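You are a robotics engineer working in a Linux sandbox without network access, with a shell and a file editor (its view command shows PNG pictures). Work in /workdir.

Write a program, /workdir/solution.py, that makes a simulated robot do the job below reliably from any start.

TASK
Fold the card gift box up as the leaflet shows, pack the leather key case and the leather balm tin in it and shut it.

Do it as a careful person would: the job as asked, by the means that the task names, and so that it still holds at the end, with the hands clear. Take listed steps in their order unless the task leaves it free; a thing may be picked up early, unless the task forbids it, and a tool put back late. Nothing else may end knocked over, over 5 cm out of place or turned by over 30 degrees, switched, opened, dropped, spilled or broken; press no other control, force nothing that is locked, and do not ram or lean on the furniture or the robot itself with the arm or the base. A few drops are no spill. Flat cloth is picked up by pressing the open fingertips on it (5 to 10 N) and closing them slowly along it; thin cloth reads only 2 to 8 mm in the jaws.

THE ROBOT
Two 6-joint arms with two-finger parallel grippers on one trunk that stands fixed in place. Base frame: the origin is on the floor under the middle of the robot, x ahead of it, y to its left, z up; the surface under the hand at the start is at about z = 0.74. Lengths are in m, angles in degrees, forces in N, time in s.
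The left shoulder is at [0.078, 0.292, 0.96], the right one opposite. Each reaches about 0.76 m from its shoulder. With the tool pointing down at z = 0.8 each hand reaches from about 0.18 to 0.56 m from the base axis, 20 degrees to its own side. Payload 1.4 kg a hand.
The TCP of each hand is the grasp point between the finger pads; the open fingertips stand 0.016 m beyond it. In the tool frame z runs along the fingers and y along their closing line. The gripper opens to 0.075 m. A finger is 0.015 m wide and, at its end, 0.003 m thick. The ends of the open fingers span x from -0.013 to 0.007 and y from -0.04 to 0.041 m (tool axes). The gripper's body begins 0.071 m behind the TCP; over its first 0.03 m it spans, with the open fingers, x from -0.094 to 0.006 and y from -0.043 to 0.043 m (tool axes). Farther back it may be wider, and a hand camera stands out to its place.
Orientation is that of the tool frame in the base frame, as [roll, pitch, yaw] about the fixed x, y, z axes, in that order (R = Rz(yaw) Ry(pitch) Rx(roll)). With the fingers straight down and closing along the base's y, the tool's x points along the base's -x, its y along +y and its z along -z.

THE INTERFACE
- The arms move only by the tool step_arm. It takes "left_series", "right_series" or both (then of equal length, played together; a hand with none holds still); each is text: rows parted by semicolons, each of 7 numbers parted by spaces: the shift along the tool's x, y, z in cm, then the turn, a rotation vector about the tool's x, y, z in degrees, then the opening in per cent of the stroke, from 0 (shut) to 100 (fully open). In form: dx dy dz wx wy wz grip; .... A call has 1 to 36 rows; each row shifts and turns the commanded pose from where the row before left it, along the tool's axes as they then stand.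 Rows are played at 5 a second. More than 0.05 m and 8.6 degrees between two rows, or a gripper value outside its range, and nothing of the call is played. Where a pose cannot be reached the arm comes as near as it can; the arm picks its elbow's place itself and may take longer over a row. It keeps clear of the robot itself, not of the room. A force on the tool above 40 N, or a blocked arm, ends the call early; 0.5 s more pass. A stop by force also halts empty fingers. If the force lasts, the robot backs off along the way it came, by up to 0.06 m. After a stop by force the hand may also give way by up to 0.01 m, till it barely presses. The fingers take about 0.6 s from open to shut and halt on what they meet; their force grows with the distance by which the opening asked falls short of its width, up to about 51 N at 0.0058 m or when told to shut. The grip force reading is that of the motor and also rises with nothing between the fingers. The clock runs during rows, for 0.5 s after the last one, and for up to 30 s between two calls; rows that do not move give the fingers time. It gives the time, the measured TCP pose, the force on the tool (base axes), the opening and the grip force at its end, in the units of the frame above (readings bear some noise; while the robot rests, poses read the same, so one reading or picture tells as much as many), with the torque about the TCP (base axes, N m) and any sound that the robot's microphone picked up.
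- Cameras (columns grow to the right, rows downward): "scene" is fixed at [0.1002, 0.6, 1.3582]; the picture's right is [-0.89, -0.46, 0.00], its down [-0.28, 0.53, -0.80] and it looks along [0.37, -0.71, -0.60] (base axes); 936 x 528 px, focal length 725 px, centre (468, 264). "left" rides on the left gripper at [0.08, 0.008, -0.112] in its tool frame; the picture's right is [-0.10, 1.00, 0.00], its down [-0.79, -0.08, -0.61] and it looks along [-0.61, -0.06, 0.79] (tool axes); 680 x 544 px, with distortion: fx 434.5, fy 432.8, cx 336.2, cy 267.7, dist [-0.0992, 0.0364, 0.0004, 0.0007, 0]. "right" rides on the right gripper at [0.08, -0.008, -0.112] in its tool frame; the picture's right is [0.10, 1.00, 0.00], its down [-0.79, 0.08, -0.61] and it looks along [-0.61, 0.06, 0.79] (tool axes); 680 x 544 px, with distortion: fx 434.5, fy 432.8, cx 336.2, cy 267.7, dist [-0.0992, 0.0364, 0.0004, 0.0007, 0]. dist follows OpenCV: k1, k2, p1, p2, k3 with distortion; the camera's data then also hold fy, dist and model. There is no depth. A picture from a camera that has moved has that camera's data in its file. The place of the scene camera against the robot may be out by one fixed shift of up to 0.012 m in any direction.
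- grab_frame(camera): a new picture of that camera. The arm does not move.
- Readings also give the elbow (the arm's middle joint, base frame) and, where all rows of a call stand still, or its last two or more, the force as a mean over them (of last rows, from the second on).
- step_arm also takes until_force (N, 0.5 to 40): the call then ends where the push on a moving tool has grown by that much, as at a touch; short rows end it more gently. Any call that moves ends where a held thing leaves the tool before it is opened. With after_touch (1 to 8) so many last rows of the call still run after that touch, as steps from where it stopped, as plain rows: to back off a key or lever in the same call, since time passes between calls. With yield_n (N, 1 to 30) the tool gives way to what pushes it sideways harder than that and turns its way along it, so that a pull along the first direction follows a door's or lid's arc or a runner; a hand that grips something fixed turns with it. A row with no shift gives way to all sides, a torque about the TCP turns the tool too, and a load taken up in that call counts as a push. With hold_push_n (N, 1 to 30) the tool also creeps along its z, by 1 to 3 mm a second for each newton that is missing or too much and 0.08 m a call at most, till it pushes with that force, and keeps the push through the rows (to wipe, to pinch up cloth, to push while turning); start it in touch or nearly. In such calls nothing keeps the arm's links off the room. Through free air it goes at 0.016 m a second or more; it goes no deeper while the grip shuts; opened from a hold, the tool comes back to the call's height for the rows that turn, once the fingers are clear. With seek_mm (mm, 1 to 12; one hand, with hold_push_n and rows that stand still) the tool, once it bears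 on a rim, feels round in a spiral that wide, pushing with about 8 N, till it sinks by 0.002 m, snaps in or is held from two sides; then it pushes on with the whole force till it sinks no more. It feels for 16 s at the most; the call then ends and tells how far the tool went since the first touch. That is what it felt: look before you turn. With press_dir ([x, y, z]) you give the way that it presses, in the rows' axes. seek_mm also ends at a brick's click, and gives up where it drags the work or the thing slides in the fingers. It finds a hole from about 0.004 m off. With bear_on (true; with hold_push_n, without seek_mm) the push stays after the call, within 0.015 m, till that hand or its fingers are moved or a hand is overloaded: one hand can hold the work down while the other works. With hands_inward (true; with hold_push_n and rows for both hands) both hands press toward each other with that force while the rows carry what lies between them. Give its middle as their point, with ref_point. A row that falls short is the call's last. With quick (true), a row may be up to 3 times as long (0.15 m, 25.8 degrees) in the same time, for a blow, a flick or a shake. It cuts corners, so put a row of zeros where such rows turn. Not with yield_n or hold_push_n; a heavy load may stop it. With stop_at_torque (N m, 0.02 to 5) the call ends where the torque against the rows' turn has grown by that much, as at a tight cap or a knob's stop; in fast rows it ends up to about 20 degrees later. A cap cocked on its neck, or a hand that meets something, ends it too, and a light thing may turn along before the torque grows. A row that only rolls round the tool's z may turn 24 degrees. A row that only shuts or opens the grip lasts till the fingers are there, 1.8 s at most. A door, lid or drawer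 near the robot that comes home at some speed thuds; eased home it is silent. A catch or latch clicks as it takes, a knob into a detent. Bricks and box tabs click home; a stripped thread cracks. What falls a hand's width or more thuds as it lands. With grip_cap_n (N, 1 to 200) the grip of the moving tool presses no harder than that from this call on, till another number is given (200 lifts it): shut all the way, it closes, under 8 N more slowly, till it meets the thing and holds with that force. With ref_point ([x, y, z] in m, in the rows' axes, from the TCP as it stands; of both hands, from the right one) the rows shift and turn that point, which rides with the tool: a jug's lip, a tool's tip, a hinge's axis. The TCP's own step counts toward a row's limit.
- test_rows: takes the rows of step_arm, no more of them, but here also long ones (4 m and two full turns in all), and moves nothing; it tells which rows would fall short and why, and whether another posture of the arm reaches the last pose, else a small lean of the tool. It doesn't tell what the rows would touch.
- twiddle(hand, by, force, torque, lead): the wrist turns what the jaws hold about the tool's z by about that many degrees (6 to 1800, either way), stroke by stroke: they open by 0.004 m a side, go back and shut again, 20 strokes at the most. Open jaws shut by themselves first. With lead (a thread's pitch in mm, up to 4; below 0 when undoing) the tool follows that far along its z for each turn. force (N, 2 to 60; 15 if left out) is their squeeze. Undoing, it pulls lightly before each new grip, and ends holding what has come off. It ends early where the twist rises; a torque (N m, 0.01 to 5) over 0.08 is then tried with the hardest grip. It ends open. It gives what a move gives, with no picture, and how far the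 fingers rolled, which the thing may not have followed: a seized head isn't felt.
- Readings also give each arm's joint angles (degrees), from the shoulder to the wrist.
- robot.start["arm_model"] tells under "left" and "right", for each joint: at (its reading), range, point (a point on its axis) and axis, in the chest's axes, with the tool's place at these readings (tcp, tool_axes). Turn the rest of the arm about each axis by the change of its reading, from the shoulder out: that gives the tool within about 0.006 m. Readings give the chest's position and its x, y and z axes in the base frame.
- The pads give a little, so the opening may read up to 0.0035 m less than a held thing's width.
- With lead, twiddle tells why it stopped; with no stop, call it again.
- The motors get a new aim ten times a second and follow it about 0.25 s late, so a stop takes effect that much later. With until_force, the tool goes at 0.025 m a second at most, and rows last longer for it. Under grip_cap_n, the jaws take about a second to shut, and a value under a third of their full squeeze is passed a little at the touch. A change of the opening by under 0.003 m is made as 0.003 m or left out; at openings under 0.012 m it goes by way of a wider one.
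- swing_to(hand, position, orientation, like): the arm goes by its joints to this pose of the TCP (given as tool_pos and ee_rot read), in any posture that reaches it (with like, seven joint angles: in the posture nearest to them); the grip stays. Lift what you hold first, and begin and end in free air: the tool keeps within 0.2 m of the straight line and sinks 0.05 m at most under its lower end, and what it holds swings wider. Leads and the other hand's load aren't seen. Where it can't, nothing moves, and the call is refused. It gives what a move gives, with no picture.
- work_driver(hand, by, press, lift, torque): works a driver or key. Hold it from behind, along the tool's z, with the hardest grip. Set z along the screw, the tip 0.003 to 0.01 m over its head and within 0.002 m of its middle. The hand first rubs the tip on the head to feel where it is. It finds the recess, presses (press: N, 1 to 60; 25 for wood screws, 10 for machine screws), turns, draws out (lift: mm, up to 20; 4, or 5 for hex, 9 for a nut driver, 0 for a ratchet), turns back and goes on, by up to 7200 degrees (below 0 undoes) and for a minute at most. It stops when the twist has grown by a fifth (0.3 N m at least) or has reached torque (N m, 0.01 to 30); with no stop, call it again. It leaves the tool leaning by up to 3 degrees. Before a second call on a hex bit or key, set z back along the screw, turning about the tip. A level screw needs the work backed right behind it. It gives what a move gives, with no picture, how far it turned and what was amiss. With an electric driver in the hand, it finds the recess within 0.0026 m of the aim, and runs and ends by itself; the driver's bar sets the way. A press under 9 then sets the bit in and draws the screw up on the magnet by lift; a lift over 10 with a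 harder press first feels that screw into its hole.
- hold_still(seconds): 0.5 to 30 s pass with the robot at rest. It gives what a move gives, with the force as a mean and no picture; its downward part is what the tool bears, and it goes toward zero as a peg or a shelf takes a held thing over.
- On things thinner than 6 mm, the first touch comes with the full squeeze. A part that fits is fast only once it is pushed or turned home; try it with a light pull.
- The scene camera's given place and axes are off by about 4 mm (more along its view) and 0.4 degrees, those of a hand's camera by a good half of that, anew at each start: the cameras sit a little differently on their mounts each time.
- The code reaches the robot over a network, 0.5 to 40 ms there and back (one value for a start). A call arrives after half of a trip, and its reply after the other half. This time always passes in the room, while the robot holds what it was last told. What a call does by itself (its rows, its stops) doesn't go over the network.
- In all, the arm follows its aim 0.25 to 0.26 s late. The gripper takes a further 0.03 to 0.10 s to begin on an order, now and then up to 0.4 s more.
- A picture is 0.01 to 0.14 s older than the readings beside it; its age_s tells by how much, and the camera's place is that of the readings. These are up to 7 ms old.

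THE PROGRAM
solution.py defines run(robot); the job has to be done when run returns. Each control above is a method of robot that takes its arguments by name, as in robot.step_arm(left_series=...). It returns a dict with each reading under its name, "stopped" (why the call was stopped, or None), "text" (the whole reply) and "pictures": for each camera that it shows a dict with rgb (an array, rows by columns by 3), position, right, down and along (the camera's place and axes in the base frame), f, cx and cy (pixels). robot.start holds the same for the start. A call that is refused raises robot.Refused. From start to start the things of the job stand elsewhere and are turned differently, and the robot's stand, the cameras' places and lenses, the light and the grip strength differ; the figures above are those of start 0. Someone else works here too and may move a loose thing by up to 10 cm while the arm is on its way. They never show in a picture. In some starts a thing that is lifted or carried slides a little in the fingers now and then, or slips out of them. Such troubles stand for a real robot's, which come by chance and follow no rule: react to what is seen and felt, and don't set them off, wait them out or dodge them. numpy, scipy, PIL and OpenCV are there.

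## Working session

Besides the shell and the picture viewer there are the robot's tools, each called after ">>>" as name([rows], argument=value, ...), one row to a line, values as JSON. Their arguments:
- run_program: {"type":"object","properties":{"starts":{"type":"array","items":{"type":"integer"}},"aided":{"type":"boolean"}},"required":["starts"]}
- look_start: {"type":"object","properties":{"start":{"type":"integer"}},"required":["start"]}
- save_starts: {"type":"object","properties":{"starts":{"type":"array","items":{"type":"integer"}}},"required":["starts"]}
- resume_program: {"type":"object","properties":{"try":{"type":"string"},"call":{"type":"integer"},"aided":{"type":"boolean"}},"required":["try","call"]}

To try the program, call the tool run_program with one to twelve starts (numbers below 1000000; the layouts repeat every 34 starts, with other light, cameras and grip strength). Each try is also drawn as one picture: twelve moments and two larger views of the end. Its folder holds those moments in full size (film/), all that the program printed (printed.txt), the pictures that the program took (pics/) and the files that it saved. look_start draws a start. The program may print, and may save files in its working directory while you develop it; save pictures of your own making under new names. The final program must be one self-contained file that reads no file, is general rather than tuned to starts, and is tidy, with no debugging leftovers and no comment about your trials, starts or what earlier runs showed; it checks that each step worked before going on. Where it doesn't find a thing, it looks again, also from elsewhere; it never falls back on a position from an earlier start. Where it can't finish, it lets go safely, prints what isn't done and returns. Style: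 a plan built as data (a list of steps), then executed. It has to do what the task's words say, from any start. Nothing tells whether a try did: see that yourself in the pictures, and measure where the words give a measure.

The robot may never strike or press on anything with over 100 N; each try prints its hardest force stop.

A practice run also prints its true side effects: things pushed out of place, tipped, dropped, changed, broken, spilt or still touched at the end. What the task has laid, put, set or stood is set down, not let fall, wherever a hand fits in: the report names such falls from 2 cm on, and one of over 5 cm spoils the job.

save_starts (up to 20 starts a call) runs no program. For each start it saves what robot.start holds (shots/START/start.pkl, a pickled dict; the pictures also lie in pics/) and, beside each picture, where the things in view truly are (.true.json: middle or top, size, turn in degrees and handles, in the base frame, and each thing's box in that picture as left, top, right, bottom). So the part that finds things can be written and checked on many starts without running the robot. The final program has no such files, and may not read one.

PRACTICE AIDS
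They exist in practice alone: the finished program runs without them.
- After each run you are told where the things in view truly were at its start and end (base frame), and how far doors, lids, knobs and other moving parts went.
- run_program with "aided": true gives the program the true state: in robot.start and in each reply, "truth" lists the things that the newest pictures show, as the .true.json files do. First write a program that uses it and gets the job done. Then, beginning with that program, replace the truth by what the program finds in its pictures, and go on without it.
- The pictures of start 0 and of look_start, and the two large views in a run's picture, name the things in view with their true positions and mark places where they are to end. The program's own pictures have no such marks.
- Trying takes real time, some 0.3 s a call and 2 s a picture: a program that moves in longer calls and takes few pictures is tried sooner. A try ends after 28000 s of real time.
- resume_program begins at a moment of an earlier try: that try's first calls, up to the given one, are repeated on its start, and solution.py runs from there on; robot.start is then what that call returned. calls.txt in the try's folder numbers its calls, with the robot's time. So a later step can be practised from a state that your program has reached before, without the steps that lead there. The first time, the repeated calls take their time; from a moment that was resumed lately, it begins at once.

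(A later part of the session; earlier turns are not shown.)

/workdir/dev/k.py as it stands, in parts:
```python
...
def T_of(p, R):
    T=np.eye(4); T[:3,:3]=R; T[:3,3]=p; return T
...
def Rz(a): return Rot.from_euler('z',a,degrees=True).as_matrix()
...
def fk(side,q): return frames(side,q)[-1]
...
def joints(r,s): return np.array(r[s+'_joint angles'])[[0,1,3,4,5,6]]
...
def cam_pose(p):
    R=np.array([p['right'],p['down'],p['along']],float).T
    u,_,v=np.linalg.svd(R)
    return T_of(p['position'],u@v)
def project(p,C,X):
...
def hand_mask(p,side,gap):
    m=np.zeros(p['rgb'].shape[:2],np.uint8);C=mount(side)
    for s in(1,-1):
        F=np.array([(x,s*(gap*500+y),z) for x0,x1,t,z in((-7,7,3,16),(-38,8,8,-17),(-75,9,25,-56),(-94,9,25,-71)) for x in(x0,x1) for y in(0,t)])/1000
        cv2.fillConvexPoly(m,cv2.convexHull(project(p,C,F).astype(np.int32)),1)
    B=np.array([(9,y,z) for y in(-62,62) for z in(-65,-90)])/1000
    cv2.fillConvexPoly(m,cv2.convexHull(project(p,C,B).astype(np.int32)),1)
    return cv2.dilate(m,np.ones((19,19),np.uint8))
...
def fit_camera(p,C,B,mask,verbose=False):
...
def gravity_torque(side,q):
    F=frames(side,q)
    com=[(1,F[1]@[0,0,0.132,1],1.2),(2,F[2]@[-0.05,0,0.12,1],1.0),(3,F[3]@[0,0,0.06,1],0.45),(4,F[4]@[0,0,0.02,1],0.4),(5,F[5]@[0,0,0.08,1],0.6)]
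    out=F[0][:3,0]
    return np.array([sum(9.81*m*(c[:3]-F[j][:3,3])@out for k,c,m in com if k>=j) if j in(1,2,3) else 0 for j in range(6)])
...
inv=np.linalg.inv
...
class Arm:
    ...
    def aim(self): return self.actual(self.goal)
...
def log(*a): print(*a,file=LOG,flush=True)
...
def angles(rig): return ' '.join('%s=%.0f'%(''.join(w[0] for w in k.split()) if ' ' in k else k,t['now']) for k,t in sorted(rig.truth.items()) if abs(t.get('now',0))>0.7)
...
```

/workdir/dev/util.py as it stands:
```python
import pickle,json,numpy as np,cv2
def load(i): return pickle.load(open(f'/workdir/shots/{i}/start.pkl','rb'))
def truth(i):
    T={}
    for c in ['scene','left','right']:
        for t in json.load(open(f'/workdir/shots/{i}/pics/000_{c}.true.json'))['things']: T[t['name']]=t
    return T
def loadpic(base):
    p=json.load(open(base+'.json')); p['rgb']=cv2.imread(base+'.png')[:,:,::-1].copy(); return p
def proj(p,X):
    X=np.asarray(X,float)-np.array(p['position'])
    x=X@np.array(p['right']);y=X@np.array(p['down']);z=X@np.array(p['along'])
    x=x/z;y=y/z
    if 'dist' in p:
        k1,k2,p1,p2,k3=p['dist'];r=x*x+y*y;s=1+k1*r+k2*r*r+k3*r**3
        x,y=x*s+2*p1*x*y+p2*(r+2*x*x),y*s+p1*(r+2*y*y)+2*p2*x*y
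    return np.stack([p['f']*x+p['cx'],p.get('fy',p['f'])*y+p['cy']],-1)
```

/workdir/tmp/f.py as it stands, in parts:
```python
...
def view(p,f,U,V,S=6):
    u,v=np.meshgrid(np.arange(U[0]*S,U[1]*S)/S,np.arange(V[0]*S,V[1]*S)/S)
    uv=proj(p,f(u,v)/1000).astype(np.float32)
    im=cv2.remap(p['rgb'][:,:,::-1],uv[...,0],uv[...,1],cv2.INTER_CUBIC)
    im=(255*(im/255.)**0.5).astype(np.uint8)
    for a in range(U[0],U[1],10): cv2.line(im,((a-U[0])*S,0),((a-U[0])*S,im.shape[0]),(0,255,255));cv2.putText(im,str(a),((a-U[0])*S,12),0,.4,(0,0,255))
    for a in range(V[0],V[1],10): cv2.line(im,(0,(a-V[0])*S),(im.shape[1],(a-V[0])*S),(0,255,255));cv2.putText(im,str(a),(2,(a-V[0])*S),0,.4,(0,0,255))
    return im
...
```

```bash
cd /workdir; cat dev/e6.py; cat runs/016_start18/log.txt | cut -c1-200; echo; cat runs/015_start18/log.txt | cut -c1-170 | head -30; python3 - <<'E'
import json
print(open('/workdir/runs/016_start18/calls.txt').read()[-600:])
E
```

```text
CHECK=True
def run(robot):
    global CHECK
    rig=Rig(robot);restore(rig,'/workdir/runs/008_start18/state_58.pkl');W,D=frame_fns(rig.B);r=rig.arms['right']
    L=lambda z:tool(W(-35,-35,z),D(-0.2,0.35,-1),x=D(0.5,-1,0))
    t=np.radians(20)
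    def R(x,z):
        return max([tool(W(x,20,z),D(-np.sin(t),0,-np.cos(t)),y=np.array(D(np.cos(t),0,-np.sin(t)))*s,at=(0,-s*0.0023,0.015)) for s in(1,-1)],key=lambda T:r.joints_for(T)[1])
    log(r.joints_for(R(140,0)),r.joints_for(R(45,5)),rig.arms['left'].joints_for(L(0)))
    rig.play({'left':rig.sweep('left',L(60),0),'right':rig.sweep('right',R(146,60),0)})
    rig.play({'left':rig.line('left',L(6),step=.01),'right':rig.line('right',R(146,6),step=.01)});report(rig,'hover','left');report(rig,'hover','right')
    CHECK=False
    Fh=np.array([0,0,-18.]);N=10
    rig.play({'left':[(L(1.5),0,Fh*k/3) for k in(0,1,2,3,3,3)],'right':[(R(143,0),0),(R(140,-0.5),0),(R(138,-0.5),0,D(-1,0,-2))]});report(rig,'down','left');report(rig,'down','right')
    rig.look('right')
    def arc(th,N,M,rad=51.5):
        u=np.radians(th);e=np.array([np.cos(u),0,np.sin(u)]);n=np.array([-np.sin(u),0,np.cos(u)]);p=np.array([86.5,0,0])+rad*e-1.2*n
        F=D(*(-N*e+M/rad*1000*n));return (R(p[0],p[2]),0,F),(L(1.5),0,Fh-0.6*F*[1,1,0])
    def go(seq):
        rig.play({'right':[a for a,b in seq],'left':[b for a,b in seq]});report(rig,'go','right')
    go([arc(0,N*k/3,-0.08) for k in(1,2,3,3)]);report(rig,'','left');save(rig)
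    for th in(0,4,8,12,16,20,25,30,40): go([arc(th,N,min(0.2,0.05+th*0.012))])
    rig.play({'right':rig.line('right',R(150,30),step=.01),'left':[(L(1.5),0,Fh)]});rig.look('right');report(rig,'off','right');report(rig,'','left')
    save(rig)
    def arc2(th,rad=45):
        u=np.radians(th);e=np.array([np.cos(u),0,np.sin(u)]);n=np.array([-np.sin(u),0,np.cos(u)]);p=np.array([86.5,0,0])+rad*e-1.5*n
        F=D(*(4*n));return (R(p[0],p[2]),0,F),(L(1.5),0,Fh-0.6*F*[1,1,0])
    rig.play({'right':rig.line('right',R(142,2),step=.01)})
    go([arc(th,5,0.1) for th in(12,12,16,20,25,30)]);go([arc(th,4,0.2) for th in range(35,95,5)])
    rig.look('right');save(rig)
    rig.play({'right':rig.line('right',R(140,55),step=.01),'left':[(L(1.5),0,Fh)]});report(rig,'off','right')
up right tip [  4.8 245.1  51.8] aim [  5.8 242.1  51.8] F [ 9.6  3.1 -0.6] gap 0.0672 | lf=25 [0.474, -0.043, 0.742] -175.0 0 
hover right tip [  8.3 243.9   6.1] aim [  5.9 244.6   6. ] F [0.5 0.3 1.1] gap 0.0749 | lf=25 [0.474, -0.043, 0.742] -175.0 0 
down right tip [  9.4 245.   -1. ] aim [  5.9 244.6   1.5] F [ 3.  -0.1 19.9] gap 0.0749 | lf=25 [0.474, -0.043, 0.742] -175.0 0 
pinch right tip [  9.4 244.1  -0.5] aim [  5.9 242.1   1.5] F [-1.6  1.2 19.6] gap 0.0717 | lf=27 [0.474, -0.043, 0.742] -175.0 0 
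35 right tip [  9.4 243.3   3.6] aim [  5.9 241.1   4.9] F [-2.3 -0.1 17.7] gap 0.0683 | lf=39 [0.474, -0.043, 0.742] -175.0 0 
8.4
45 right tip [  8.7 243.    6.6] aim [  5.9 239.5   8. ] F [-3.9 -0.2 18.5] gap 0.0567 | lf=48 [0.474, -0.041, 0.742] -175.0 0 
7.3
55 right tip [  8.5 243.5   8.2] aim [  5.9 237.5  10.7] F [-1.   1.4 23.6] gap 0.0473 | lf=55 [0.474, -0.039, 0.742] -175.0 0 
8.7
65 right tip [  8.2 244.8   8.4] aim [  5.9 235.   13. ] F [ 6.2  3.9 18.6] gap 0.036 | lf=53 [0.474, -0.033, 0.742] -175.0 0 
8.7
75 right tip [  8.1 243.3   9.4] aim [  5.9 232.2  14.7] F [ 1.7  3.8 15.7] gap 0.036 | lf=58 [0.474, -0.033, 0.742] -175.0 0 
7.9
85 right tip [  8.3 241.2  10.6] aim [  5.9 229.1  15.8] F [ 1.4  2.9 17. ] gap 0.0357 | lf=64 [0.474, -0.033, 0.742] -175.0 0 
13.8
20 right tip [  8.2 242.5   8.2] aim [  5.9 224.3   7.9] F [-4.8  1.1 16.7] gap 0.0357 | lf=53 [0.474, -0.033, 0.742] -175.0 0 
10 right tip [  8.2 244.6   5.6] aim [  5.9 225.2   4.8] F [-3.5  1.6 18.1] gap 0.0357 | lf=44 [0.474, -0.033, 0.742] -175.0 0 
0 right tip [  8.5 246.7   2.2] aim [  5.9 225.5   1.5] F [-2.7  1.8 19.2] gap 0.0353 | lf=35 [0.474, -0.033, 0.742] -175.0 0 
SAVED state 102
close right tip [  7.3 223.1  16.6] aim [  5.9 216.    1.5] F [-2.2  2.4  8.7] gap 0.0136 | lf=61 [0.468, -0.011, 0.742] -174.0 0 
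close right tip [  7.2 208.   16.3] aim [  5.9 204.8   1.5] F [ 3.9  1.2 10.2] gap 0.0024 | lf=90 [0.47, -0.011, 0.742] -175.0 0 
close right tip [  7.2 208.   16.2] aim [  5.9 205.1   1.5] F [ 5.4  0.9 10.6] gap 0.0024 | lf=90 [0.47, -0.011, 0.742] -175.0 0 
close right tip [  7.1 208.1  16.3] aim [  5.9 205.1   1.5] F [ 5.4  0.5 10.4] gap 0.0024 | lf=90 [0.47, -0.011, 0.742] -175.0 0 
SAVED state 106
released right tip [  6.3 204.6  60.2] aim [  5.9 205.1  61.5] F [-6.4  0.6 -1.9] gap 0.0224 | lf=50 [0.468, 0.008, 0.742] -175.0 0 
later right tip [  6.3 204.6  60.2] aim [  5.9 205.1  61.5] F [-6.4  0.6 -1.9] gap 0.0224 | lf=50 [0.468, 0.008, 0.742] -175.0 0 
SAVED state 108

(array([ 50.2342,  33.438 , 122.6127,  10.7426, 102.7431, -46.4893]), np.float64(52.38734270200031)) (array([ 40.8081,  43.18  , 101.9847,  19.4196, 100.2325, -55.8077]),
hover left tip [-33.6 -34.7   5.7] aim [-35.2 -34.9   6.1] F [-0.6  0.9  1.5] gap 0.0 |  [0.475, -0.043, 0.741] -175.0 0 
hover right tip [150.   19.5   4.6] aim [148.1  19.9   5.2] F [0.3 0.5 1.1] gap 0.0 |  [0.475, -0.043, 0.741] -175.0 0 
down left tip [-31.8 -36.5   1.1] aim [-35.2 -34.9   1.6] F [ 0.7 -0.5 20.3] gap 0.0 |  [0.475, -0.043, 0.741] -175.0 0 
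down right tip [148.8  19.1   1.8] aim [140.1  19.9  -1.3] F [6.4 0.8 7.3] gap 0.0 |  [0.475, -0.043, 0.741] -175.0 0 
go right tip [94.1  7.7 22.6] aim [140.1  19.9  -2. ] F [ 0.9 -0.8  0.5] gap 0.0 |  [0.475, -0.043, 0.741] -175.0 0 
 left tip [-26.2 -36.5  -1.1] aim [-35.2 -34.9   1.6] F [-5.  -0.2 21.4] gap 0.0 |  [0.475, -0.043, 0.741] -175.0 0 
SAVED state 65
go right tip [90.6  9.  25.1] aim [140.1  19.9  -2. ] F [3.9 3.2 0.1] gap 0.0 |  [0.475, -0.043, 0.741] -175.0 0 
go right tip [86.6  7.4 34.8] aim [140.   19.9   1.6] F [-0.  -1.6 -1.4] gap 0.0 |  [0.475, -0.043, 0.741] -175.0 0 
go right tip [85.4  7.9 39. ] aim [139.8  19.9   5.2] F [ 0.8  0.9 -2.1] gap 0.0 |  [0.475, -0.043, 0.741] -175.0 0 
go right tip [83.6  8.  44.3] aim [139.2  19.9   8.8] F [-0.6 -1.1 -1.4] gap 0.0 |  [0.475, -0.043, 0.741] -175.0 0 
go right tip [83.6  7.9 46.6] aim [138.4  19.9  12.3] F [-1.7 -1.9 -1.4] gap 0.0 |  [0.475, -0.043, 0.741] -175.0 0 
go right tip [83.6  8.8 48.8] aim [137.4  19.9  15.7] F [-3.1 -3.9 -2.2] gap 0.0 |  [0.475, -0.043, 0.741] -175.0 0 
go right tip [84.6 10.7 50.2] aim [135.8  19.9  19.9] F [ 1.5  0.1 -2.1] gap 0.0 |  [0.475, -0.043, 0.741] -175.0 0 
go right tip [84.6 10.9 52.4] aim [133.8  19.9  24. ] F [ 1.2  2.4 -3.3] gap 0.0 |  [0.475, -0.043, 0.741] -175.0 0 
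go right tip [86.3 14.  51.8] aim [128.8  19.9  31.4] F [ 0.2 -0.4 -1.9] gap 0.0 |  [0.475, -0.043, 0.741] -175.0 0 
off right tip [151.1  21.9  28.5] aim [152.1  19.9  29.2] F [-1.6 -1.9 -0.3] gap 0.0 |  [0.475, -0.043, 0.741] -175.0 0 
 left tip [-29.9 -34.3   1.3] aim [-35.2 -34.9   1.6] F [ 0.5 -0.  20.2] gap 0.0 |  [0.475, -0.043, 0.741] -175.0 0 
SAVED state 76
go right tip [109.5  14.7  37. ] aim [133.8  19.9  24. ] F [2.5 2.4 1.1] gap 0.0 |  [0.475, -0.043, 0.741] -175.0 0 
go right tip [82.9 18.2 51. ] aim [89.8 19.9 50.7] F [2.3 0.7 0.4] gap 0.0 |  [0.475, -0.043, 0.741] -175.0 0 
SAVED state 80
off right tip [145.4  19.   55.2] aim [142.1  19.9  54.2] F [-4. -4. -1.] gap 0.0 |  [0.475, -0.043, 0.741] -175.0 0 
81 100.9 s step_arm
82 100.9 s grab_frame
83 102.1 s step_arm
84 103.4 s step_arm
85 104.6 s step_arm
86 104.6 s grab_frame
87 106.0 s step_arm
88 106.9 s step_arm
89 108.9 s step_arm
90 110.3 s step_arm
91 112.2 s step_arm
92 113.9 s step_arm
93 115.3 s step_arm
94 117.0 s step_arm
95 118.4 s step_arm
96 119.5 s step_arm
97 120.5 s step_arm
98 122.3 s step_arm
99 123.6 s step_arm
100 124.8 s step_arm
101 125.9 s step_arm
102 125.9 s grab_frame
103 127.6 s step_arm
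104 129.7 s step_arm
105 131.2 s step_arm
106 132.7 s step_arm
107 134.2 s step_arm
108 144.8 s hold_still
109 144.8 s grab_frame
```

```bash
mkdir -p /workdir/src && cd /workdir/src && cat > a_geo.py <<'E'
"""Folds the card gift box, packs the key case and the balm tin in it and shuts it.

Lengths are in mm, angles in degrees, forces in N. Poses are 4 x 4 matrices; the pose
of a hand is that of the point between its fingertips, with the tool's axes.
"""
from collections import namedtuple

import cv2
import numpy as np
from numpy.linalg import inv, norm

TABLE = 740.0
X, Y, Z = np.eye(3)


class Failure(Exception):
    """A step that could not be done."""


# ---------------------------------------------------------------- geometry

def sin(degrees):
    return np.sin(np.radians(degrees))


def cos(degrees):
    return np.cos(np.radians(degrees))


def bearing(x, y):
    return np.degrees(np.arctan2(y, x))


def wrap(degrees):
    return (degrees + 180) % 360 - 180


def unit(v):
    v = np.asarray(v, float)
    return v / (norm(v, axis=-1, keepdims=True) + 1e-12)


def pose(point, axes=None):
    T = np.eye(4)
    T[:3, 3] = point
    if axes is not None:
        T[:3, :3] = axes
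    return T


def shift(x=0.0, y=0.0, z=0.0):
    return pose((x, y, z))


def twist(v):
    """The pose for a shift and a rotation vector."""
    return pose(v[:3], cv2.Rodrigues(np.radians(np.asarray(v[3:6], float)))[0])


def untwist(T):
    R = T[:3, :3]
    axis = np.array([R[2, 1] - R[1, 2], R[0, 2] - R[2, 0], R[1, 0] - R[0, 1]])
    if np.trace(R) < -0.9:
        return np.r_[T[:3, 3], np.degrees(cv2.Rodrigues(R)[0].ravel())]
    return np.r_[T[:3, 3], unit(axis) * bearing(np.trace(R) - 1, norm(axis))]


def turn(axis, degrees, about=(0, 0, 0)):
    R = cv2.Rodrigues(np.radians(degrees) * np.asarray(axis, float))[0]
    return pose(about - R @ about, R)


def carry(T, points):
    return np.asarray(points, float) @ T[:3, :3].T + T[:3, 3]


def blend(A, B, share):
    step = untwist(inv(A) @ B)
    return A @ twist(step * share)


def apart(A, B):
    step = untwist(inv(A) @ B)
    return norm(step[:3]), norm(step[3:])


def on_table(x, y, yaw=0.0, height=0.0):
    return shift(x, y, TABLE + height) @ turn(Z, yaw)


def yaw_of(T):
    return bearing(T[0, 0], T[1, 0])


def hand_pose(tip, heading, dip=0.0, roll=0.0):
    """Fingers down at tip, the camera toward heading; dip lowers the camera, roll leans the hand to its -y."""
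    return pose(tip) @ turn(Z, heading) @ turn(X, 180 + roll) @ turn(Y, -dip)


def block(xs, ys, zs):
    return np.array([(x, y, z) for x in xs for y in ys for z in zs], float)


E
cat > b_arm.py <<'E'
# ---------------------------------------------------------------- the arms

SIGN = {'left': 1.0, 'right': -1.0}
UPPER_ARM, FOREARM, FOREARM_BEND, WRIST = 264.0, 252.2, 13.76, 73.9
TIP_BEYOND_TCP = 15.0
WRIST_IN_HAND = np.array([-43.9, 0.0, -166.4 - TIP_BEYOND_TCP])
LIMITS = np.array([[-148, 173], [-88, 118], [2, 175], [-88, 88], [2, 178], [-118, 118]], float)
STROKE = 75.0
LINK_MASSES = [(1, (0, 0, 132), 1.2), (2, (-50, 0, 120), 1.0), (3, (0, 0, 60), 0.45),
               (4, (0, 0, 20), 0.4), (5, (0, 0, 80), 0.6)]
STIFFNESS = np.array([80, 80, 80, 15, 10, 10.0])            # of the joints' servos, N m / rad
LAG = np.array([0.25, 0.5, 0.35, 0.24, 0.26, 0.24])         # by which friction holds a joint back
SAG = np.array([0, 0.048, 0.025, 0.71, 0, 0])               # unread bend under gravity, degrees / N m
SLACK = np.array([-0.14, -0.02, -0.01, -0.025, -0.04, -0.04])
FLAW_SPREAD = np.array([1, 1, 1, 4, 1, 4, .5, .5, .5, .25, .25, .25, 15, 15, 4])

Aim = namedtuple('Aim', 'pose gap push')


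def shoulder(side):
    return np.array([60.0, 300.0 * SIGN[side], 960.0])


def link_poses(side, q):
    s = SIGN[side]
    steps = [pose(shoulder(side)) @ turn(Z, -s * q[0]),
             shift(20) @ turn(Y, q[1]),
             shift(z=UPPER_ARM) @ turn(Y, q[2]),
             shift(-FOREARM * sin(FOREARM_BEND), 0, FOREARM * cos(FOREARM_BEND)) @ turn(Y, q[3]),
             shift(z=WRIST) @ turn(X, -s * (q[4] - 90)),
             turn(Z, -s * q[5]),
             pose(-WRIST_IN_HAND)]
    links = steps[:1]
    for step in steps[1:]:
        links.append(links[-1] @ step)
    return links


def solve_joints(side, T):
    """The joint angles for a pose of the hand, and the reach that is left over."""
    s = SIGN[side]
    w = carry(T, WRIST_IN_HAND) - shoulder(side)
    azimuth = bearing(w[0], w[1])
    R = (turn(Z, -azimuth) @ T)[:3, :3]
    pitch = bearing(R[2, 2], R[0, 2]) % 360
    lean = np.degrees(np.arcsin(np.clip(-R[1, 2], -1, 1)))
    out, up = np.hypot(w[0], w[1]) - 20 - WRIST * sin(pitch), w[2] - WRIST * cos(pitch)
    span = np.hypot(out, up)
    bend = np.degrees(np.arccos(np.clip((span**2 - UPPER_ARM**2 - FOREARM**2) / (2 * UPPER_ARM * FOREARM), -1, 1)))
    lift = bearing(up, out) - bearing(UPPER_ARM + FOREARM * cos(bend), FOREARM * sin(bend))
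    elbow = bend + FOREARM_BEND
    q = np.array([-s * azimuth, lift, elbow, pitch - lift - elbow, 90 - s * lean, -s * bearing(R[1, 1], R[1, 0])])
    return q, UPPER_ARM + FOREARM - 4 - span


def sag(side, q):
    links = link_poses(side, q)
    torque = [sum(0.00981 * mass * (carry(links[k], middle) - links[j][:3, 3]) @ links[0][:3, 0]
                  for k, middle, mass in LINK_MASSES if k >= j) for j in range(6)]
    return SAG * torque


def lens_mount(side):
    s = SIGN[side]
    right, along = np.array([-0.0971 * s, 0.9953, 0.0011]), np.array([-0.6099, -0.0594 * s, 0.7902])
    u, _, v = np.linalg.svd(np.array([right, np.cross(along, right), along]).T)
    return pose([79.0, 7.9 * s, -112.2 - TIP_BEYOND_TCP], u @ v)


def read_pose(reply, side):
    roll, pitch, yaw = reply[side + '_ee_rot']
    return (pose(np.array(reply[side + '_tool_pos']) * 1000) @ turn(Z, yaw) @ turn(Y, pitch) @ turn(X, roll)
            @ shift(z=TIP_BEYOND_TCP))


class Arm:
    """One arm: what it reads, what it was told, and how it differs from its readings.

    flaws holds the offsets of the six joints, the fingertips, the camera's turn and the shoulder.
    """

    def __init__(self, side, reply):
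        self.side = side
        self.flaws, self.lens = np.zeros(15), np.zeros(3)
        self.q = solve_joints(side, read_pose(reply, side))[0]
        self.slack, self.trim = np.zeros(6), np.zeros(6)
        self.asked_gap = STROKE
        self.note(reply)
        self.give_way()

    def note(self, reply):
        self.read = read_pose(reply, self.side)
        q = solve_joints(self.side, self.read)[0]
        self.slack = np.clip(self.slack + (q - self.q) / 0.3, -1, 1)
        self.q = q
        self.force = np.array(reply.get(self.side + '_mean force', reply[self.side + '_ft_force']))
        self.gap = reply[self.side + '_finger_gap'] * 1000

    def give_way(self):
        """Takes the place where the arm has stopped for its aim."""
        self.told, self.goal, self.lead = self.read, self.q, np.zeros(6)
        self.aim = Aim(self.pose_at(self.q), self.asked_gap, np.zeros(6))

    def pose_at(self, q, bend=None, flaws=None):
        flaws = self.flaws if flaws is None else flaws
        bend = sag(self.side, q) if bend is None else bend
        return pose(flaws[12:]) @ link_poses(self.side, q + flaws[:6] + bend)[-1] @ pose(flaws[6:9] + 1.6 * X)

    @property
    def bend(self):
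        return sag(self.side, self.q) + SLACK * self.slack

    @property
    def pose(self):
        return self.pose_at(self.q, self.bend)

    def mount(self, flaws=None):
        flaws = self.flaws if flaws is None else flaws
        return pose(self.lens) @ lens_mount(self.side) @ twist(np.r_[0, 0, 0, flaws[9:12]])

    def joints_for(self, T):
        """The readings at which the hand truly has this pose, and the margin to the arm's limits."""
        q, reach = solve_joints(self.side, pose(-self.flaws[12:]) @ T @ pose(-self.flaws[6:9] - 1.6 * X))
        q = q - self.flaws[:6] - sag(self.side, q)
        return q, min(reach, (q - LIMITS[:, 0]).min(), (LIMITS[:, 1] - q).min())

    def tell(self, aim):
        """The pose to command, so that the soft joints reach the aim and exert its push."""
        q = self.joints_for(aim.pose)[0]
        self.lead = np.clip(self.lead + (q - self.goal) / 0.1, -1, 1)
        self.trim = self.trim * np.exp(-np.abs(q - self.goal).max() / 25)
        self.goal, self.aim, self.asked_gap = q, aim, aim.gap
        links, s = link_poses(self.side, q), SIGN[self.side]
        axes = [-s * links[0][:3, 2], links[1][:3, 1], links[2][:3, 1], links[3][:3, 1],
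                -s * links[4][:3, 0], -s * links[5][:3, 2]]
        torque = np.array([axis @ (np.cross(links[6][:3, 3] - link[:3, 3], aim.push[:3]) + aim.push[3:])
                           for axis, link in zip(axes, links)]) / 1000
        told = q + LAG * self.lead + self.trim + np.degrees(torque / STIFFNESS)
        self.told = link_poses(self.side, np.clip(told, LIMITS[:, 0] + 0.5, LIMITS[:, 1] - 0.5))[-1]
        return self.told


class Way:
    """The aims that one hand is to go through, one to a row, built leg by leg."""

    def __init__(self, arm):
        self.arm, self.aims, self.last = arm, [], arm.aim

    def add(self, T=None, gap=None, push=None):
        """push is a force in the base frame, with or without a torque (N mm) about the fingertips."""
        push = self.last.push if push is None else np.r_[push, 0, 0, 0][:6]
        self.last = Aim(self.last.pose if T is None else T, self.last.gap if gap is None else gap, push)
        self.aims.append(self.last)
        return self

    def to(self, T=None, gap=None, push=None, step=30.0, swivel=7.0, rows=1):
        """Goes straight to a pose, while the push changes evenly."""
        start, T = self.last, self.last.pose if T is None else T
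        push = start.push if push is None else np.r_[push, 0, 0, 0][:6]
        length, angle = apart(start.pose, T)
        rows = int(np.ceil(max(length / step, angle / swivel, rows)))
        for share in np.arange(1, rows + 1) / rows:
            self.add(blend(start.pose, T, share), gap, start.push + (push - start.push) * share)
        return self

    def by(self, offset, **how):
        return self.to(pose(offset) @ self.last.pose, **how)

    def swing(self, T, gap=None):
        """Goes to a pose by the joints."""
        start, end = self.arm.joints_for(self.last.pose)[0], self.arm.joints_for(T)[0]
        length, angle = apart(self.last.pose, T)
        rows = int(np.ceil(max(np.abs(end - start).max() / 7, length / 38, angle / 7.5, 1)))
        for share in np.arange(1, rows) / rows:
            self.add(self.arm.pose_at(start + (end - start) * share), gap, (0, 0, 0))
        return self.add(T, gap, (0, 0, 0))

    def wait(self, rows, gap=None):
        return self.to(gap=gap, rows=rows)


class Rig:
    """The robot with its two arms."""

    def __init__(self, robot):
        self.robot = robot
        self.arms = {side: Arm(side, robot.start) for side in SIGN}
        self.left, self.right = self.arms['left'], self.arms['right']
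        self.heard = ''

    def note(self, reply):
        self.heard += reply['text']
        for arm in self.arms.values():
            arm.note(reply)

    def play(self, *ways, **options):
        """Plays the ways together. Returns why the robot stopped early, if it did."""
        count = max(len(way.aims) for way in ways)
        rows = {way.arm.side: [] for way in ways}
        for i in range(count):
            legs = {}
            for way in ways:
                arm, before = way.arm, way.arm.told
                if i < len(way.aims):
                    arm.tell(way.aims[i])
                legs[arm.side] = [T @ shift(z=-TIP_BEYOND_TCP) for T in (before, arm.told)]
            parts = int(np.ceil(max(max(length / 47, angle / 8.3, 1e-9)
                                    for length, angle in (apart(*leg) for leg in legs.values()))))
            for side, leg in legs.items():
                stops = [blend(*leg, k / parts) for k in range(parts + 1)]
                for A, B in zip(stops, stops[1:]):
                    row = np.r_[untwist(inv(A) @ B) * [.1, .1, .1, 1, 1, 1],
                                np.clip(self.arms[side].asked_gap / STROKE * 100, 0, 100)]
                    rows[side].append(' '.join('%.4f' % v for v in row))
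        total = len(rows[ways[0].arm.side])
        cuts = np.linspace(0, total, int(np.ceil(total / 36)) + 1).astype(int)
        for first, last in zip(cuts, cuts[1:]):
            reply = self.robot.step_arm(**{side + '_series': '; '.join(rows[side][first:last]) for side in rows},
                                        **options)
            self.note(reply)
            if reply['stopped']:
                for arm in self.arms.values():
                    arm.give_way()
                return reply['stopped']
        return None

    def settle(self, *arms, within=1.0):
        """In free air: takes up what the hands still lack of their aims."""
        for _ in range(3):
            off = [arm for arm in arms if apart(arm.pose, arm.aim.pose)[0] > within]
            if not off:
                break
            for arm in off:
                lack = arm.goal - arm.q
                back = (lack * arm.lead < 0) & (np.abs(lack) > 0.08)
                arm.lead = np.where(back, np.sign(lack), arm.lead)
                arm.trim = arm.trim + np.clip(lack, -1.5, 1.5) * np.where(back, 0.5, 0.9)
            self.play(*[Way(arm).wait(2) for arm in off])

    def rest(self, seconds):
        self.note(self.robot.hold_still(seconds=seconds))

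    def picture(self, camera):
        return self.robot.grab_frame(camera=camera)['pictures'][camera]


E
cat > c_box.py <<'E'
# ---------------------------------------------------------------- the box

# The box's frame lies in the middle of the base's card, with y toward the lid.
# A panel hangs on its parent by a hinge; out is the way from the hinge over the flat panel.
Panel = namedtuple('Panel', 'parent hinge out outline')
CARD = 3.0


def both_halves(half):
    return half + [(-x, y) for x, y in half[::-1]]


PANELS = {
    'base': Panel(None, None, None, both_halves([(86.5, -66.5), (86.5, 66.5)])),
    'front': Panel('base', (0, -66.5), (0, -1), both_halves([(88, -117.5), (88, -66.5)])),
    'top': Panel('front', (0, -117.5), (0, -1), both_halves([(84.3, -124.5), (84.3, -121), (88, -121), (88, -117.5)])),
    'inner': Panel('top', (0, -124.5), (0, -1), both_halves(
        [(30.5, -175.8), (32, -178.7), (64.5, -178.7), (66, -175.8), (81.2, -175.8), (84.1, -124.5)])),
    'back': Panel('base', (0, 66.5), (0, 1), both_halves([(87, 66.5), (87, 118)])),
    'lid': Panel('back', (0, 118), (0, 1), both_halves([(83, 118), (83, 240.5)])),
    'flap': Panel('lid', (0, 240.5), (0, 1), both_halves([(77.5, 240.5), (65.5, 283.5)])),
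}
for _mark, _s in (('+', 1), ('-', -1)):
    for _name, _parent, _hinge, _out, _outline in (
            ('side', 'base', (86.5, 0), (1, 0), [(86.5, -65.5), (138, -65.5), (138, 64), (86.5, 64)]),
            ('front ear', 'side' + _mark, (113, -63.5), (0, -1),
             [(90.4, -125.3), (126, -125.3), (136.2, -106), (136.2, -63.5), (90.4, -63.5)]),
            ('back ear', 'side' + _mark, (113, 63.5), (0, 1),
             [(90.5, 63.5), (136.2, 63.5), (136.2, 102), (126, 121), (90.5, 121)]),
            ('wing', 'lid', (82.5, 195), (1, 0),
             [(82.5, 124), (88, 124.8), (94.2, 127.2), (100.3, 132.1), (107.5, 140.1), (116.5, 153.7),
              (125.4, 170), (125.4, 218), (82.5, 233)])):
        PANELS[_name + _mark] = Panel(_parent, (_hinge[0] * _s, _hinge[1]), (_out[0] * _s, _out[1]),
                                      [(x * _s, y) for x, y in _outline][::_s])


class Box:
    """Where the box lies and how far each of its creases is bent."""

    def __init__(self, place, angles=None):
        self.place = place
        self.angles = dict.fromkeys(list(PANELS)[1:], 0.0) | (angles or {})

    def bent(self, angles):
        return Box(self.place, self.angles | angles)

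    def panels(self):
        poses = {'base': self.place}
        for name, angle in self.angles.items():
            parent, hinge, out, _ = PANELS[name]
            poses[name] = poses[parent] @ turn((out[1], -out[0], 0), angle, np.array([*hinge, 0.0]))
        return poses

    def crease(self, name):
        """A frame on the crease, fixed to the parent: x along it, y out over the flat panel, z up from it."""
        parent, hinge, out, _ = PANELS[name]
        return self.panels()[parent] @ shift(*hinge) @ turn(Z, bearing(*out) - 90)


def box_at(x, y, yaw):
    return on_table(x, y, yaw, CARD / 2)


E
cd /workdir && cat > /tmp/t1.py <<'E'
import sys;sys.path.insert(0,'/workdir/dev')
import k as K
for f in 'a_geo b_arm c_box'.split(): exec(open(f'/workdir/src/{f}.py').read())
import time
for s in SIGN:
    q=np.array([30,40,100,20,80,30.]);T=link_poses(s,q)[-1];U=K.fk(s,q)@K.shift([0,0,.015]);U[:3,3]*=1000
    print(np.abs(T-U).max(),solve_joints(s,T),sag(s,q),K.SAG*K.gravity_torque(s,q))
t=time.time()
for i in range(1000): sag('left',q)
print(time.time()-t)
print(hand_pose((0,0,0),180).round(2));print(hand_pose((0,0,0),0,20,0).round(2));print(hand_pose((0,0,0),0,0,20).round(2))
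print(Box(np.eye(4)).crease('side+').round(2))
E
python3 /tmp/t1.py; python3 --version
```

```text
1.7053025658242404e-13 (array([ 30.,  40., 100.,  20.,  80.,  30.]), np.float64(135.3270551987652)) [0.     0.4621 0.1137 0.3717 0.     0.    ] [0.     0.4621 0.1137 0.3717 0.     0.    ]
1.7053025658242404e-13 (array([ 30.,  40., 100.,  20.,  80.,  30.]), np.float64(135.3270551987652)) [0.     0.4621 0.1137 0.3717 0.     0.    ] [0.     0.4621 0.1137 0.3717 0.     0.    ]
0.24277114868164062
[[-1.  0.  0.  0.]
 [ 0.  1.  0.  0.]
 [ 0.  0. -1.  0.]
 [ 0.  0.  0.  1.]]
[[ 0.94  0.   -0.34  0.  ]
 [-0.   -1.   -0.    0.  ]
 [-0.34  0.   -0.94  0.  ]
 [ 0.    0.    0.    1.  ]]
[[ 1.    0.    0.    0.  ]
 [ 0.   -0.94  0.34  0.  ]
 [ 0.   -0.34 -0.94  0.  ]
 [ 0.    0.    0.    1.  ]]
[[ 0.   1.   0.  86.5]
 [-1.   0.   0.   0. ]
 [ 0.   0.   1.   0. ]
 [ 0.   0.   0.   1. ]]
Python 3.13.15
```

```bash
cd /workdir/src && sed -i 's/roll leans the hand to its -y/roll leans the hand to its own +y/' a_geo.py && cat > d_see.py <<'E'
# ---------------------------------------------------------------- seeing

FINGER = np.array([(x, y, z) for x0, x1, thick, z in ((-5, 5, 2.3, 0), (-9, 6, 2.6, -3), (-30, 6, 6.3, -27),
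                                                      (-75, 6, 22, -70), (-94, 6, 22, -86))
                   for x in (x0, x1) for y in (0, thick)], float)
FINGER_EDGES = [((5.7, 2.3, -2.7), (6.2, 6.35, -27.2), 14), ((4.7, 0.6, -0.2), (4.7, 2.0, -0.2), 8),
                ((2.7, 0, -0.2), (-4.3, 0, -0.2), 6), ((-9.2, 0, -3.2), (-24.1, 0, -22.2), 14)]
SLOTS = [[(x0, -64), (x0, -59.4), (x1, -59.4), (x1, -64)] for x0, x1 in ((29.5, 66), (-66, -29.5))]


def hand_parts(side, gap):
    """Convex parts that make up a hand: the fingers, the body, the wrist, the camera's arm and the camera."""
    finger, y = FINGER + (0, gap / 2, 0), 8 * SIGN[side]
    return [finger, finger * (1, -1, 1), block((-94, 6), (-43, 43), (-116, -86)),
            block((-75, -13), (-31, 31), (-215, -116)), block((0, 85), (y - 9, y + 9), (-143, -127)),
            block((68, 100), (y - 15, y + 15), (-149, -115))]


def arm_parts(arm):
    """Convex parts that make up an arm, in the base frame."""
    links, hand = link_poses(arm.side, arm.q), arm.pose
    return [carry(hand, part) for part in hand_parts(arm.side, arm.gap)] + [
        carry(links[1], block((-45, 45), (-45, 45), (-40, 300))), carry(links[2], block((-95, -5), (-40, 40), (0, 270))),
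        carry(links[3], block((-45, 45), (-40, 40), (-30, 110)))]


class View:
    """A picture, the pose of its camera, and a mask of what the robot hides in it."""

    def __init__(self, picture, camera=None):
        self.rgb = picture['rgb']
        self.focal = np.array([picture['f'], picture.get('fy', picture['f'])])
        self.centre = np.array([picture['cx'], picture['cy']]) - 0.5
        self.distortion = np.array(picture.get('dist', np.zeros(5)), float)
        if camera is None:
            u, _, v = np.linalg.svd(np.array([picture[axis] for axis in ('right', 'down', 'along')], float).T)
            camera = pose(np.array(picture['position']) * 1000, u @ v)
        self.camera = camera
        self.hidden = np.zeros(self.rgb.shape[:2], np.uint8)
        self.light = cv2.GaussianBlur(self.rgb[..., 1].astype(np.float32), (0, 0), 0.8)

    def project(self, points, camera=None):
        seen = carry(inv(self.camera if camera is None else camera), points)
        flat = seen[..., :2] / np.maximum(seen[..., 2:], 1.0)
        r2 = np.minimum((flat**2).sum(-1, keepdims=True), 2.0)
        k1, k2 = self.distortion[:2]
        return flat * (1 + k1 * r2 + k2 * r2**2) * self.focal + self.centre

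    def rays(self, pixels):
        bent = flat = (np.asarray(pixels, float) - self.centre) / self.focal
        k1, k2 = self.distortion[:2]
        for _ in range(6):
            r2 = np.minimum((flat**2).sum(-1, keepdims=True), 2.0)
            flat = bent / (1 + k1 * r2 + k2 * r2**2)
        return unit(np.concatenate([flat, np.ones_like(flat[..., :1])], -1) @ self.camera[:3, :3].T)

    def hide(self, parts, margin):
        mask = np.zeros_like(self.hidden)
        for part in parts:
            between = np.concatenate([part + share * (part[:, None] - part) for share in (0, .25, .5)]).reshape(-1, 3)
            ahead = between[carry(inv(self.camera), between)[:, 2] > 15]
            if len(ahead) > 2:
                cv2.fillConvexPoly(mask, cv2.convexHull(self.project(ahead).clip(-5000, 5000).astype(np.int32)), 1)
        self.hidden |= cv2.dilate(mask, np.ones((2 * margin + 1,) * 2, np.uint8))


def sample(image, pixels, outside=None):
    pixels = pixels.astype(np.float32)
    if outside is None:
        return cv2.remap(image, pixels[..., 0], pixels[..., 1], cv2.INTER_LINEAR, borderMode=cv2.BORDER_REPLICATE)
    return cv2.remap(image, pixels[..., 0], pixels[..., 1], cv2.INTER_NEAREST, borderValue=outside)


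def nearest_edges(image, hidden, pixels, normals, reach, falling, least):
    """Looks along each normal for an edge; where falling is set, only for one from bright to dark."""
    steps = np.arange(-reach - 2, reach + 3)
    line = pixels[:, None] + steps[None, :, None] * normals[:, None]
    values, masked = sample(image, line), sample(hidden, line, 1)[:, 1:-1] > 0
    slope = values[:, :-2] - values[:, 2:]
    slope = np.where(falling[:, None], slope, np.abs(slope))
    peak = (slope[:, 1:-1] >= slope[:, :-2]) & (slope[:, 1:-1] > slope[:, 2:]) & ~masked[:, 1:-1]
    score = np.where(peak, np.minimum(slope[:, 1:-1], 2.5 * least[:, None]) * (1 - 0.5 * np.abs(steps[2:-2]) / reach), 0)
    row, best = np.arange(len(pixels)), score.argmax(1) + 1
    a, b, c = slope[row, best - 1], slope[row, best], slope[row, best + 1]
    offset = steps[1:-1][best] + 0.5 * (a - c) / np.minimum(a - 2 * b + c, -1e-6)
    return offset, (score.max(1) > 0) & (b > least) & ~masked[:, reach + 1]


def outline_points(outline, spacing=4.0):
    """Points along a polygon that runs counterclockwise, and their outward normals."""
    corners, points, normals = np.array(outline, float), [], []
    for a, b in zip(corners, np.roll(corners, -1, 0)):
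        length, along = norm(b - a), unit(b - a)
        if length >= 4:
            for run in np.linspace(1.5, length - 1.5, max(2, int(length / spacing))):
                points.append([*(a + along * run), 0])
                normals.append([along[1], -along[0], 0])
    return np.array(points), np.array(normals)


def rim_points():
    rims = [(name, panel.outline) for name, panel in PANELS.items()] + [('base', slot) for slot in SLOTS]
    found = [outline_points(outline) for _, outline in rims]
    owner = np.concatenate([[list(PANELS).index(name)] * len(points) for (name, _), (points, _) in zip(rims, found)])
    in_slot = np.arange(len(owner)) >= sum(len(points) for points, _ in found[:len(PANELS)])
    return np.vstack([points for points, _ in found]), np.vstack([normals for _, normals in found]), owner, in_slot


RIM, RIM_NORMAL, RIM_OWNER, IN_SLOT = rim_points()
HULLS = [outline_points(cv2.convexHull(np.float32(panel.outline))[:, 0], 1000) for panel in PANELS.values()]


def ranges_to_card(box, origin, rays):
    """How far each ray goes to each panel."""
    ranges = []
    for T, (points, normals) in zip(box.panels().values(), HULLS):
        start, ways = carry(inv(T), origin), rays @ T[:3, :3]
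        nearest = np.full(len(rays), np.inf)
        for face in (-CARD / 2, CARD / 2):
            far = (face - start[2]) / np.where(np.abs(ways[:, 2]) < 1e-6, 1e-6, ways[:, 2])
            inside = ((start + far[:, None] * ways) @ normals.T < (points * normals).sum(1)).all(1) & (far > 0)
            nearest = np.where(inside, np.minimum(nearest, far), nearest)
        ranges.append(nearest)
    return np.array(ranges)


Edges = namedtuple('Edges', 'owner local pixels normals bare')


def place_points(box, owner, local):
    T = np.array(list(box.panels().values()))[owner]
    return np.einsum('nij,nj->ni', T[:, :3, :3], local) + T[:, :3, 3]


def visible_edges(view, box, camera, clear=2.0):
    """The box's outlines as a camera would see them; bare marks those with no card behind them."""
    eye = camera[:3, 3]
    eyes = np.array([carry(inv(T), eye) for T in box.panels().values()])[RIM_OWNER] - RIM
    rim_shows = ((eyes * RIM_NORMAL).sum(1) > 0) & ~IN_SLOT
    level = np.sign(eyes[:, 2:]) * np.where(rim_shows, -1, 1)[:, None] * Z
    local = RIM + level * CARD / 2
    along = np.cross(Z, RIM_NORMAL)
    across = unit(np.cross(eyes, along))
    across *= np.sign((across * (RIM_NORMAL + level * ~IN_SLOT[:, None])).sum(1, keepdims=True))
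    points = place_points(box, RIM_OWNER, local)
    distance = norm(points - eye, axis=1)
    beside = place_points(box, RIM_OWNER, local + across * (clear * distance / view.focal[0])[:, None])
    ranges = ranges_to_card(box, eye, unit(beside - eye))
    ranges[RIM_OWNER, np.arange(len(RIM))] = np.inf
    behind = ranges.min(0) - distance
    pixels = view.project(points, camera)
    tangents = view.project(place_points(box, RIM_OWNER, local + along), camera) - pixels
    normals = unit(tangents[:, ::-1] * (1, -1))
    normals *= np.sign((normals * (view.project(beside, camera) - pixels)).sum(1, keepdims=True))
    shown = (behind > 14) & (sample(view.hidden, pixels[None], 1)[0] == 0) & (carry(inv(camera), points)[:, 2] > 40)
    return Edges(RIM_OWNER[shown], local[shown], pixels[shown], normals[shown], np.isinf(behind[shown]))


Fit = namedtuple('Fit', 'box camera share doubt')


def fit_box(view, box, place_spread, camera_spread, angle_spreads, reaches):
    """Moves the box, its creases and the camera, each within its spread, till the box's edges meet the picture's.

    share tells how many of the edges that should show were met, doubt how well each crease is known.
    """
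    names = list(angle_spreads)
    spread = np.array([place_spread[0]] * 2 + [place_spread[1]] + [camera_spread[0]] * 3 + [camera_spread[1]] * 3
                      + list(angle_spreads.values()), float)

    def state(x):
        place = box.place @ shift(x[0], x[1]) @ turn(Z, x[2])
        return (Box(place, box.angles | {name: box.angles[name] + by for name, by in zip(names, x[9:])}),
                view.camera @ twist(x[3:9]))

    x, image = np.zeros(len(spread)), view.light / max(np.percentile(view.light, 85), 20)
    for reach in reaches:
        now, camera = state(x)
        edges = visible_edges(view, now, camera, 2.0 if reach < 6 else 8.0)
        if len(edges.owner) < 30:
            return Fit(box, view.camera, 0.0, angle_spreads)
        offset, found = nearest_edges(image, view.hidden, edges.pixels, edges.normals, reach, edges.bare,
                                      np.where(edges.bare, 0.1, 0.04))
        slopes = []
        for step in np.eye(len(x)) * 0.01:
            moved, eye = state(x + step)
            pixels = view.project(place_points(moved, edges.owner, edges.local), eye)
            slopes.append(((pixels - edges.pixels) * edges.normals).sum(1) / 0.01)
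        slopes, change = np.array(slopes).T, np.zeros(len(x))
        trust = found * np.where(edges.bare, 1.0, 0.25) / (2.0 + 0.5 * reach)**2
        for tight in (0.6, 0.6, 0.3, 0.2, 0.2, 0.2):
            weight = trust / (1 + ((offset - slopes @ change) / (reach * tight))**2)
            normal = slopes.T @ (slopes * weight[:, None]) + np.diag(spread**-2)
            change = np.linalg.solve(normal, slopes.T @ (weight * offset) - x / spread**2)
        x = x + change
    met = found & (np.abs(offset - slopes @ change) < 1.5)
    return Fit(*state(x), met[edges.bare].sum() / max(edges.bare.sum(), 60),
               dict(zip(names, np.sqrt(np.diag(inv(normal)))[9:])))


def lens_offset(view, side, gap):
    """How far the camera sits off its given place, from where the fingers show. None if they don't show."""
    points, along = [], []
    for mirror in ((1, 1, 1), (1, -1, 1)):
        for a, b, count in FINGER_EDGES:
            points += list((np.linspace(a, b, count) + (0, gap / 2, 0)) * mirror)
            along += [unit(np.subtract(b, a)) * mirror] * count
    points, along = np.array(points), np.array(along)
    middles = np.outer(np.sign(points[:, 1]), (0, gap / 2 + 1, 0)) - 15 * Z
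    image = -0.7 * np.log(cv2.GaussianBlur(view.rgb[..., 0].astype(np.float32), (0, 0), 0.8) + 25)
    moved, everywhere = np.zeros(3), np.ones(len(points), bool)
    for reach in (28, 16, 8, 4, 3):
        camera = pose(moved) @ lens_mount(side)
        pixels = view.project(points, camera)
        normals = unit((view.project(points + 0.1 * along, camera) - pixels)[:, ::-1] * (1, -1))
        normals *= np.sign((normals * (pixels - view.project(middles, camera))).sum(1, keepdims=True))
        offset, found = nearest_edges(image, np.zeros_like(view.hidden), pixels, normals, reach, everywhere,
                                      0.12 * everywhere)
        if found.sum() < 20:
            return None
        slopes = np.array([((view.project(points - 0.01 * step, camera) - pixels) * normals).sum(1) / 0.01
                           for step in np.eye(3)]).T
        change = np.zeros(3)
        for tight in (0.6, 0.6, 0.2, 0.2, 0.2, 0.2):
            weight = found / (1 + ((offset - slopes @ change) / (reach * tight))**2)
            change = np.linalg.solve(slopes.T @ (slopes * weight[:, None]) + np.eye(3) * (reach / 50)**2,
                                     slopes.T @ (weight * offset))
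        moved = moved + change
    return moved


E
cat > /workdir/dev/load.py <<'E'
import pickle,json,glob,os,sys,time
for _f in sorted(glob.glob('/workdir/src/[a-y]_*.py')): exec(compile(open(_f).read(),_f,'exec'))
np.set_printoptions(precision=2, suppress=True, linewidth=170)
def loadpic(base):
    p=json.load(open(base+'.json')); p['rgb']=cv2.imread(base+'.png')[:,:,::-1].copy(); return p
def overlay(view,box,camera=None,im=None):
    im=view.rgb[...,::-1].copy() if im is None else im
    im[(view.hidden>0)&(cv2.erode(view.hidden,np.ones((3,3),np.uint8))==0)]=(255,0,255)
    e=visible_edges(view,box,view.camera if camera is None else camera)
    for p,b in zip(e.pixels,e.bare): cv2.circle(im,tuple(int(round(v*16)) for v in p),14,(0,255,0) if b else (255,80,0),-1,cv2.LINE_AA,4)
    return im
E
cd /workdir; ls runs/008_start18/pics | head -5; cat > /tmp/t2.py <<'E'
import sys;sys.path.insert(0,'/workdir/dev')
from load import *
import k as K
box=Box(box_at(475,-43,185));ims=[]
for f in sorted(glob.glob('/workdir/runs/008_start18/pics/*[tl].png'))[2:14]:
    p=loadpic(f[:-4]);side='left' if 'left' in f else 'right'
    v=View(p);hand=v.camera@inv(lens_mount(side));v.hide([carry(hand,q) for q in hand_parts(side,75)[:3]],9)
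    t=time.time();r=fit_box(v,box,(.01,.01),(10,4),{},(50,40,30,20,12,8,5,3,3));t=time.time()-t
    C,info=K.fit_camera(p,K.cam_pose(p),K.T_of([.475,-.043,.7415],K.Rz(185)),K.hand_mask(p,side,.075));C[:3,3]*=1000
    print(os.path.basename(f),round(t,2),round(r.share,2),untwist(inv(v.camera)@r.camera),untwist(inv(C)@r.camera),info['med'].round(2))
    ims.append(overlay(v,r.box,r.camera))
cv2.imwrite('/workdir/tmp/a.png',np.hstack(ims[1:3]))
E
python3 /tmp/t2.py
```

```text
000_left.json
000_left.png
000_right.json
000_right.png
000_scene.json
009_left.png 0.21 0.96 [-7.5532  6.9728  0.136   0.2791  2.8829 -0.7445] [ 1.4743 -1.1556 -0.8233 -0.1896 -0.2251 -0.0919] 0.09
012_left.png 0.11 0.94 [-12.0902   1.9266   7.7706  -1.2015   2.3957  -2.5041] [ 3.7721  2.5683  0.4539  0.7126 -1.0383 -0.1035] 0.15
016_left.png 0.13 0.91 [-13.3271   3.9975  -1.7687  -1.7439   2.9312  -2.155 ] [-0.2566 -0.5926  0.4269 -0.0787  0.0146  0.0177] 0.2
019_left.png 0.09 0.98 [ 0.2643 -4.9906 -1.3493 -1.6937 -0.2225 -2.1456] [ 0.1382  0.1546  0.1525  0.0413 -0.055   0.0068] 0.12
023_left.png 0.07 0.92 [-2.1418 -3.3926 -5.3961 -0.123   0.4106 -4.4575] [ 1.4879 -1.6134  0.7718 -0.2511 -0.2738  0.0723] 0.38
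026_left.png 0.06 1.0 [ 2.6539  1.8278 -5.8004  0.6621 -0.6392 -3.34  ] [ 0.5546  0.0307  0.135   0.0184 -0.1026 -0.0051] 0.12
029_left.png 0.06 0.99 [ 4.3115  5.1009 -6.8595  0.9423 -0.9486 -2.2636] [ 0.5511 -0.0772  0.0196 -0.0246 -0.1255  0.0044] 0.12
033_left.png 0.08 0.98 [ 0.8212  4.2927  0.1229  1.163   0.2663 -3.884 ] [-0.1063 -0.1579  0.3682 -0.0398  0.0146 -0.0164] 0.1
042_right.png 0.08 0.94 [-0.4074  8.4542 -3.7931  1.6052 -0.8585 -0.0628] [ 0.3517 -0.999  -0.0568 -0.2134 -0.1042 -0.0681] 0.06
046_right.png 0.11 0.89 [ 1.2755  4.7943 -1.5897  1.4533 -0.1961 -0.8669] [-0.0831 -0.3103  0.1021 -0.0242  0.0012  0.0156] 0.13
049_right.png 0.11 0.97 [ 4.9517  5.1336 -0.0037  0.5327 -1.4051 -1.1045] [-0.1256 -0.62   -0.1004 -0.0844  0.0042 -0.0267] 0.15
053_right.png 0.09 0.99 [ 7.6188  2.8736 -2.7767 -0.2853 -1.5166 -0.8551] [-0.3875 -0.3064 -0.2425 -0.0273  0.0714 -0.0161] 0.19
```

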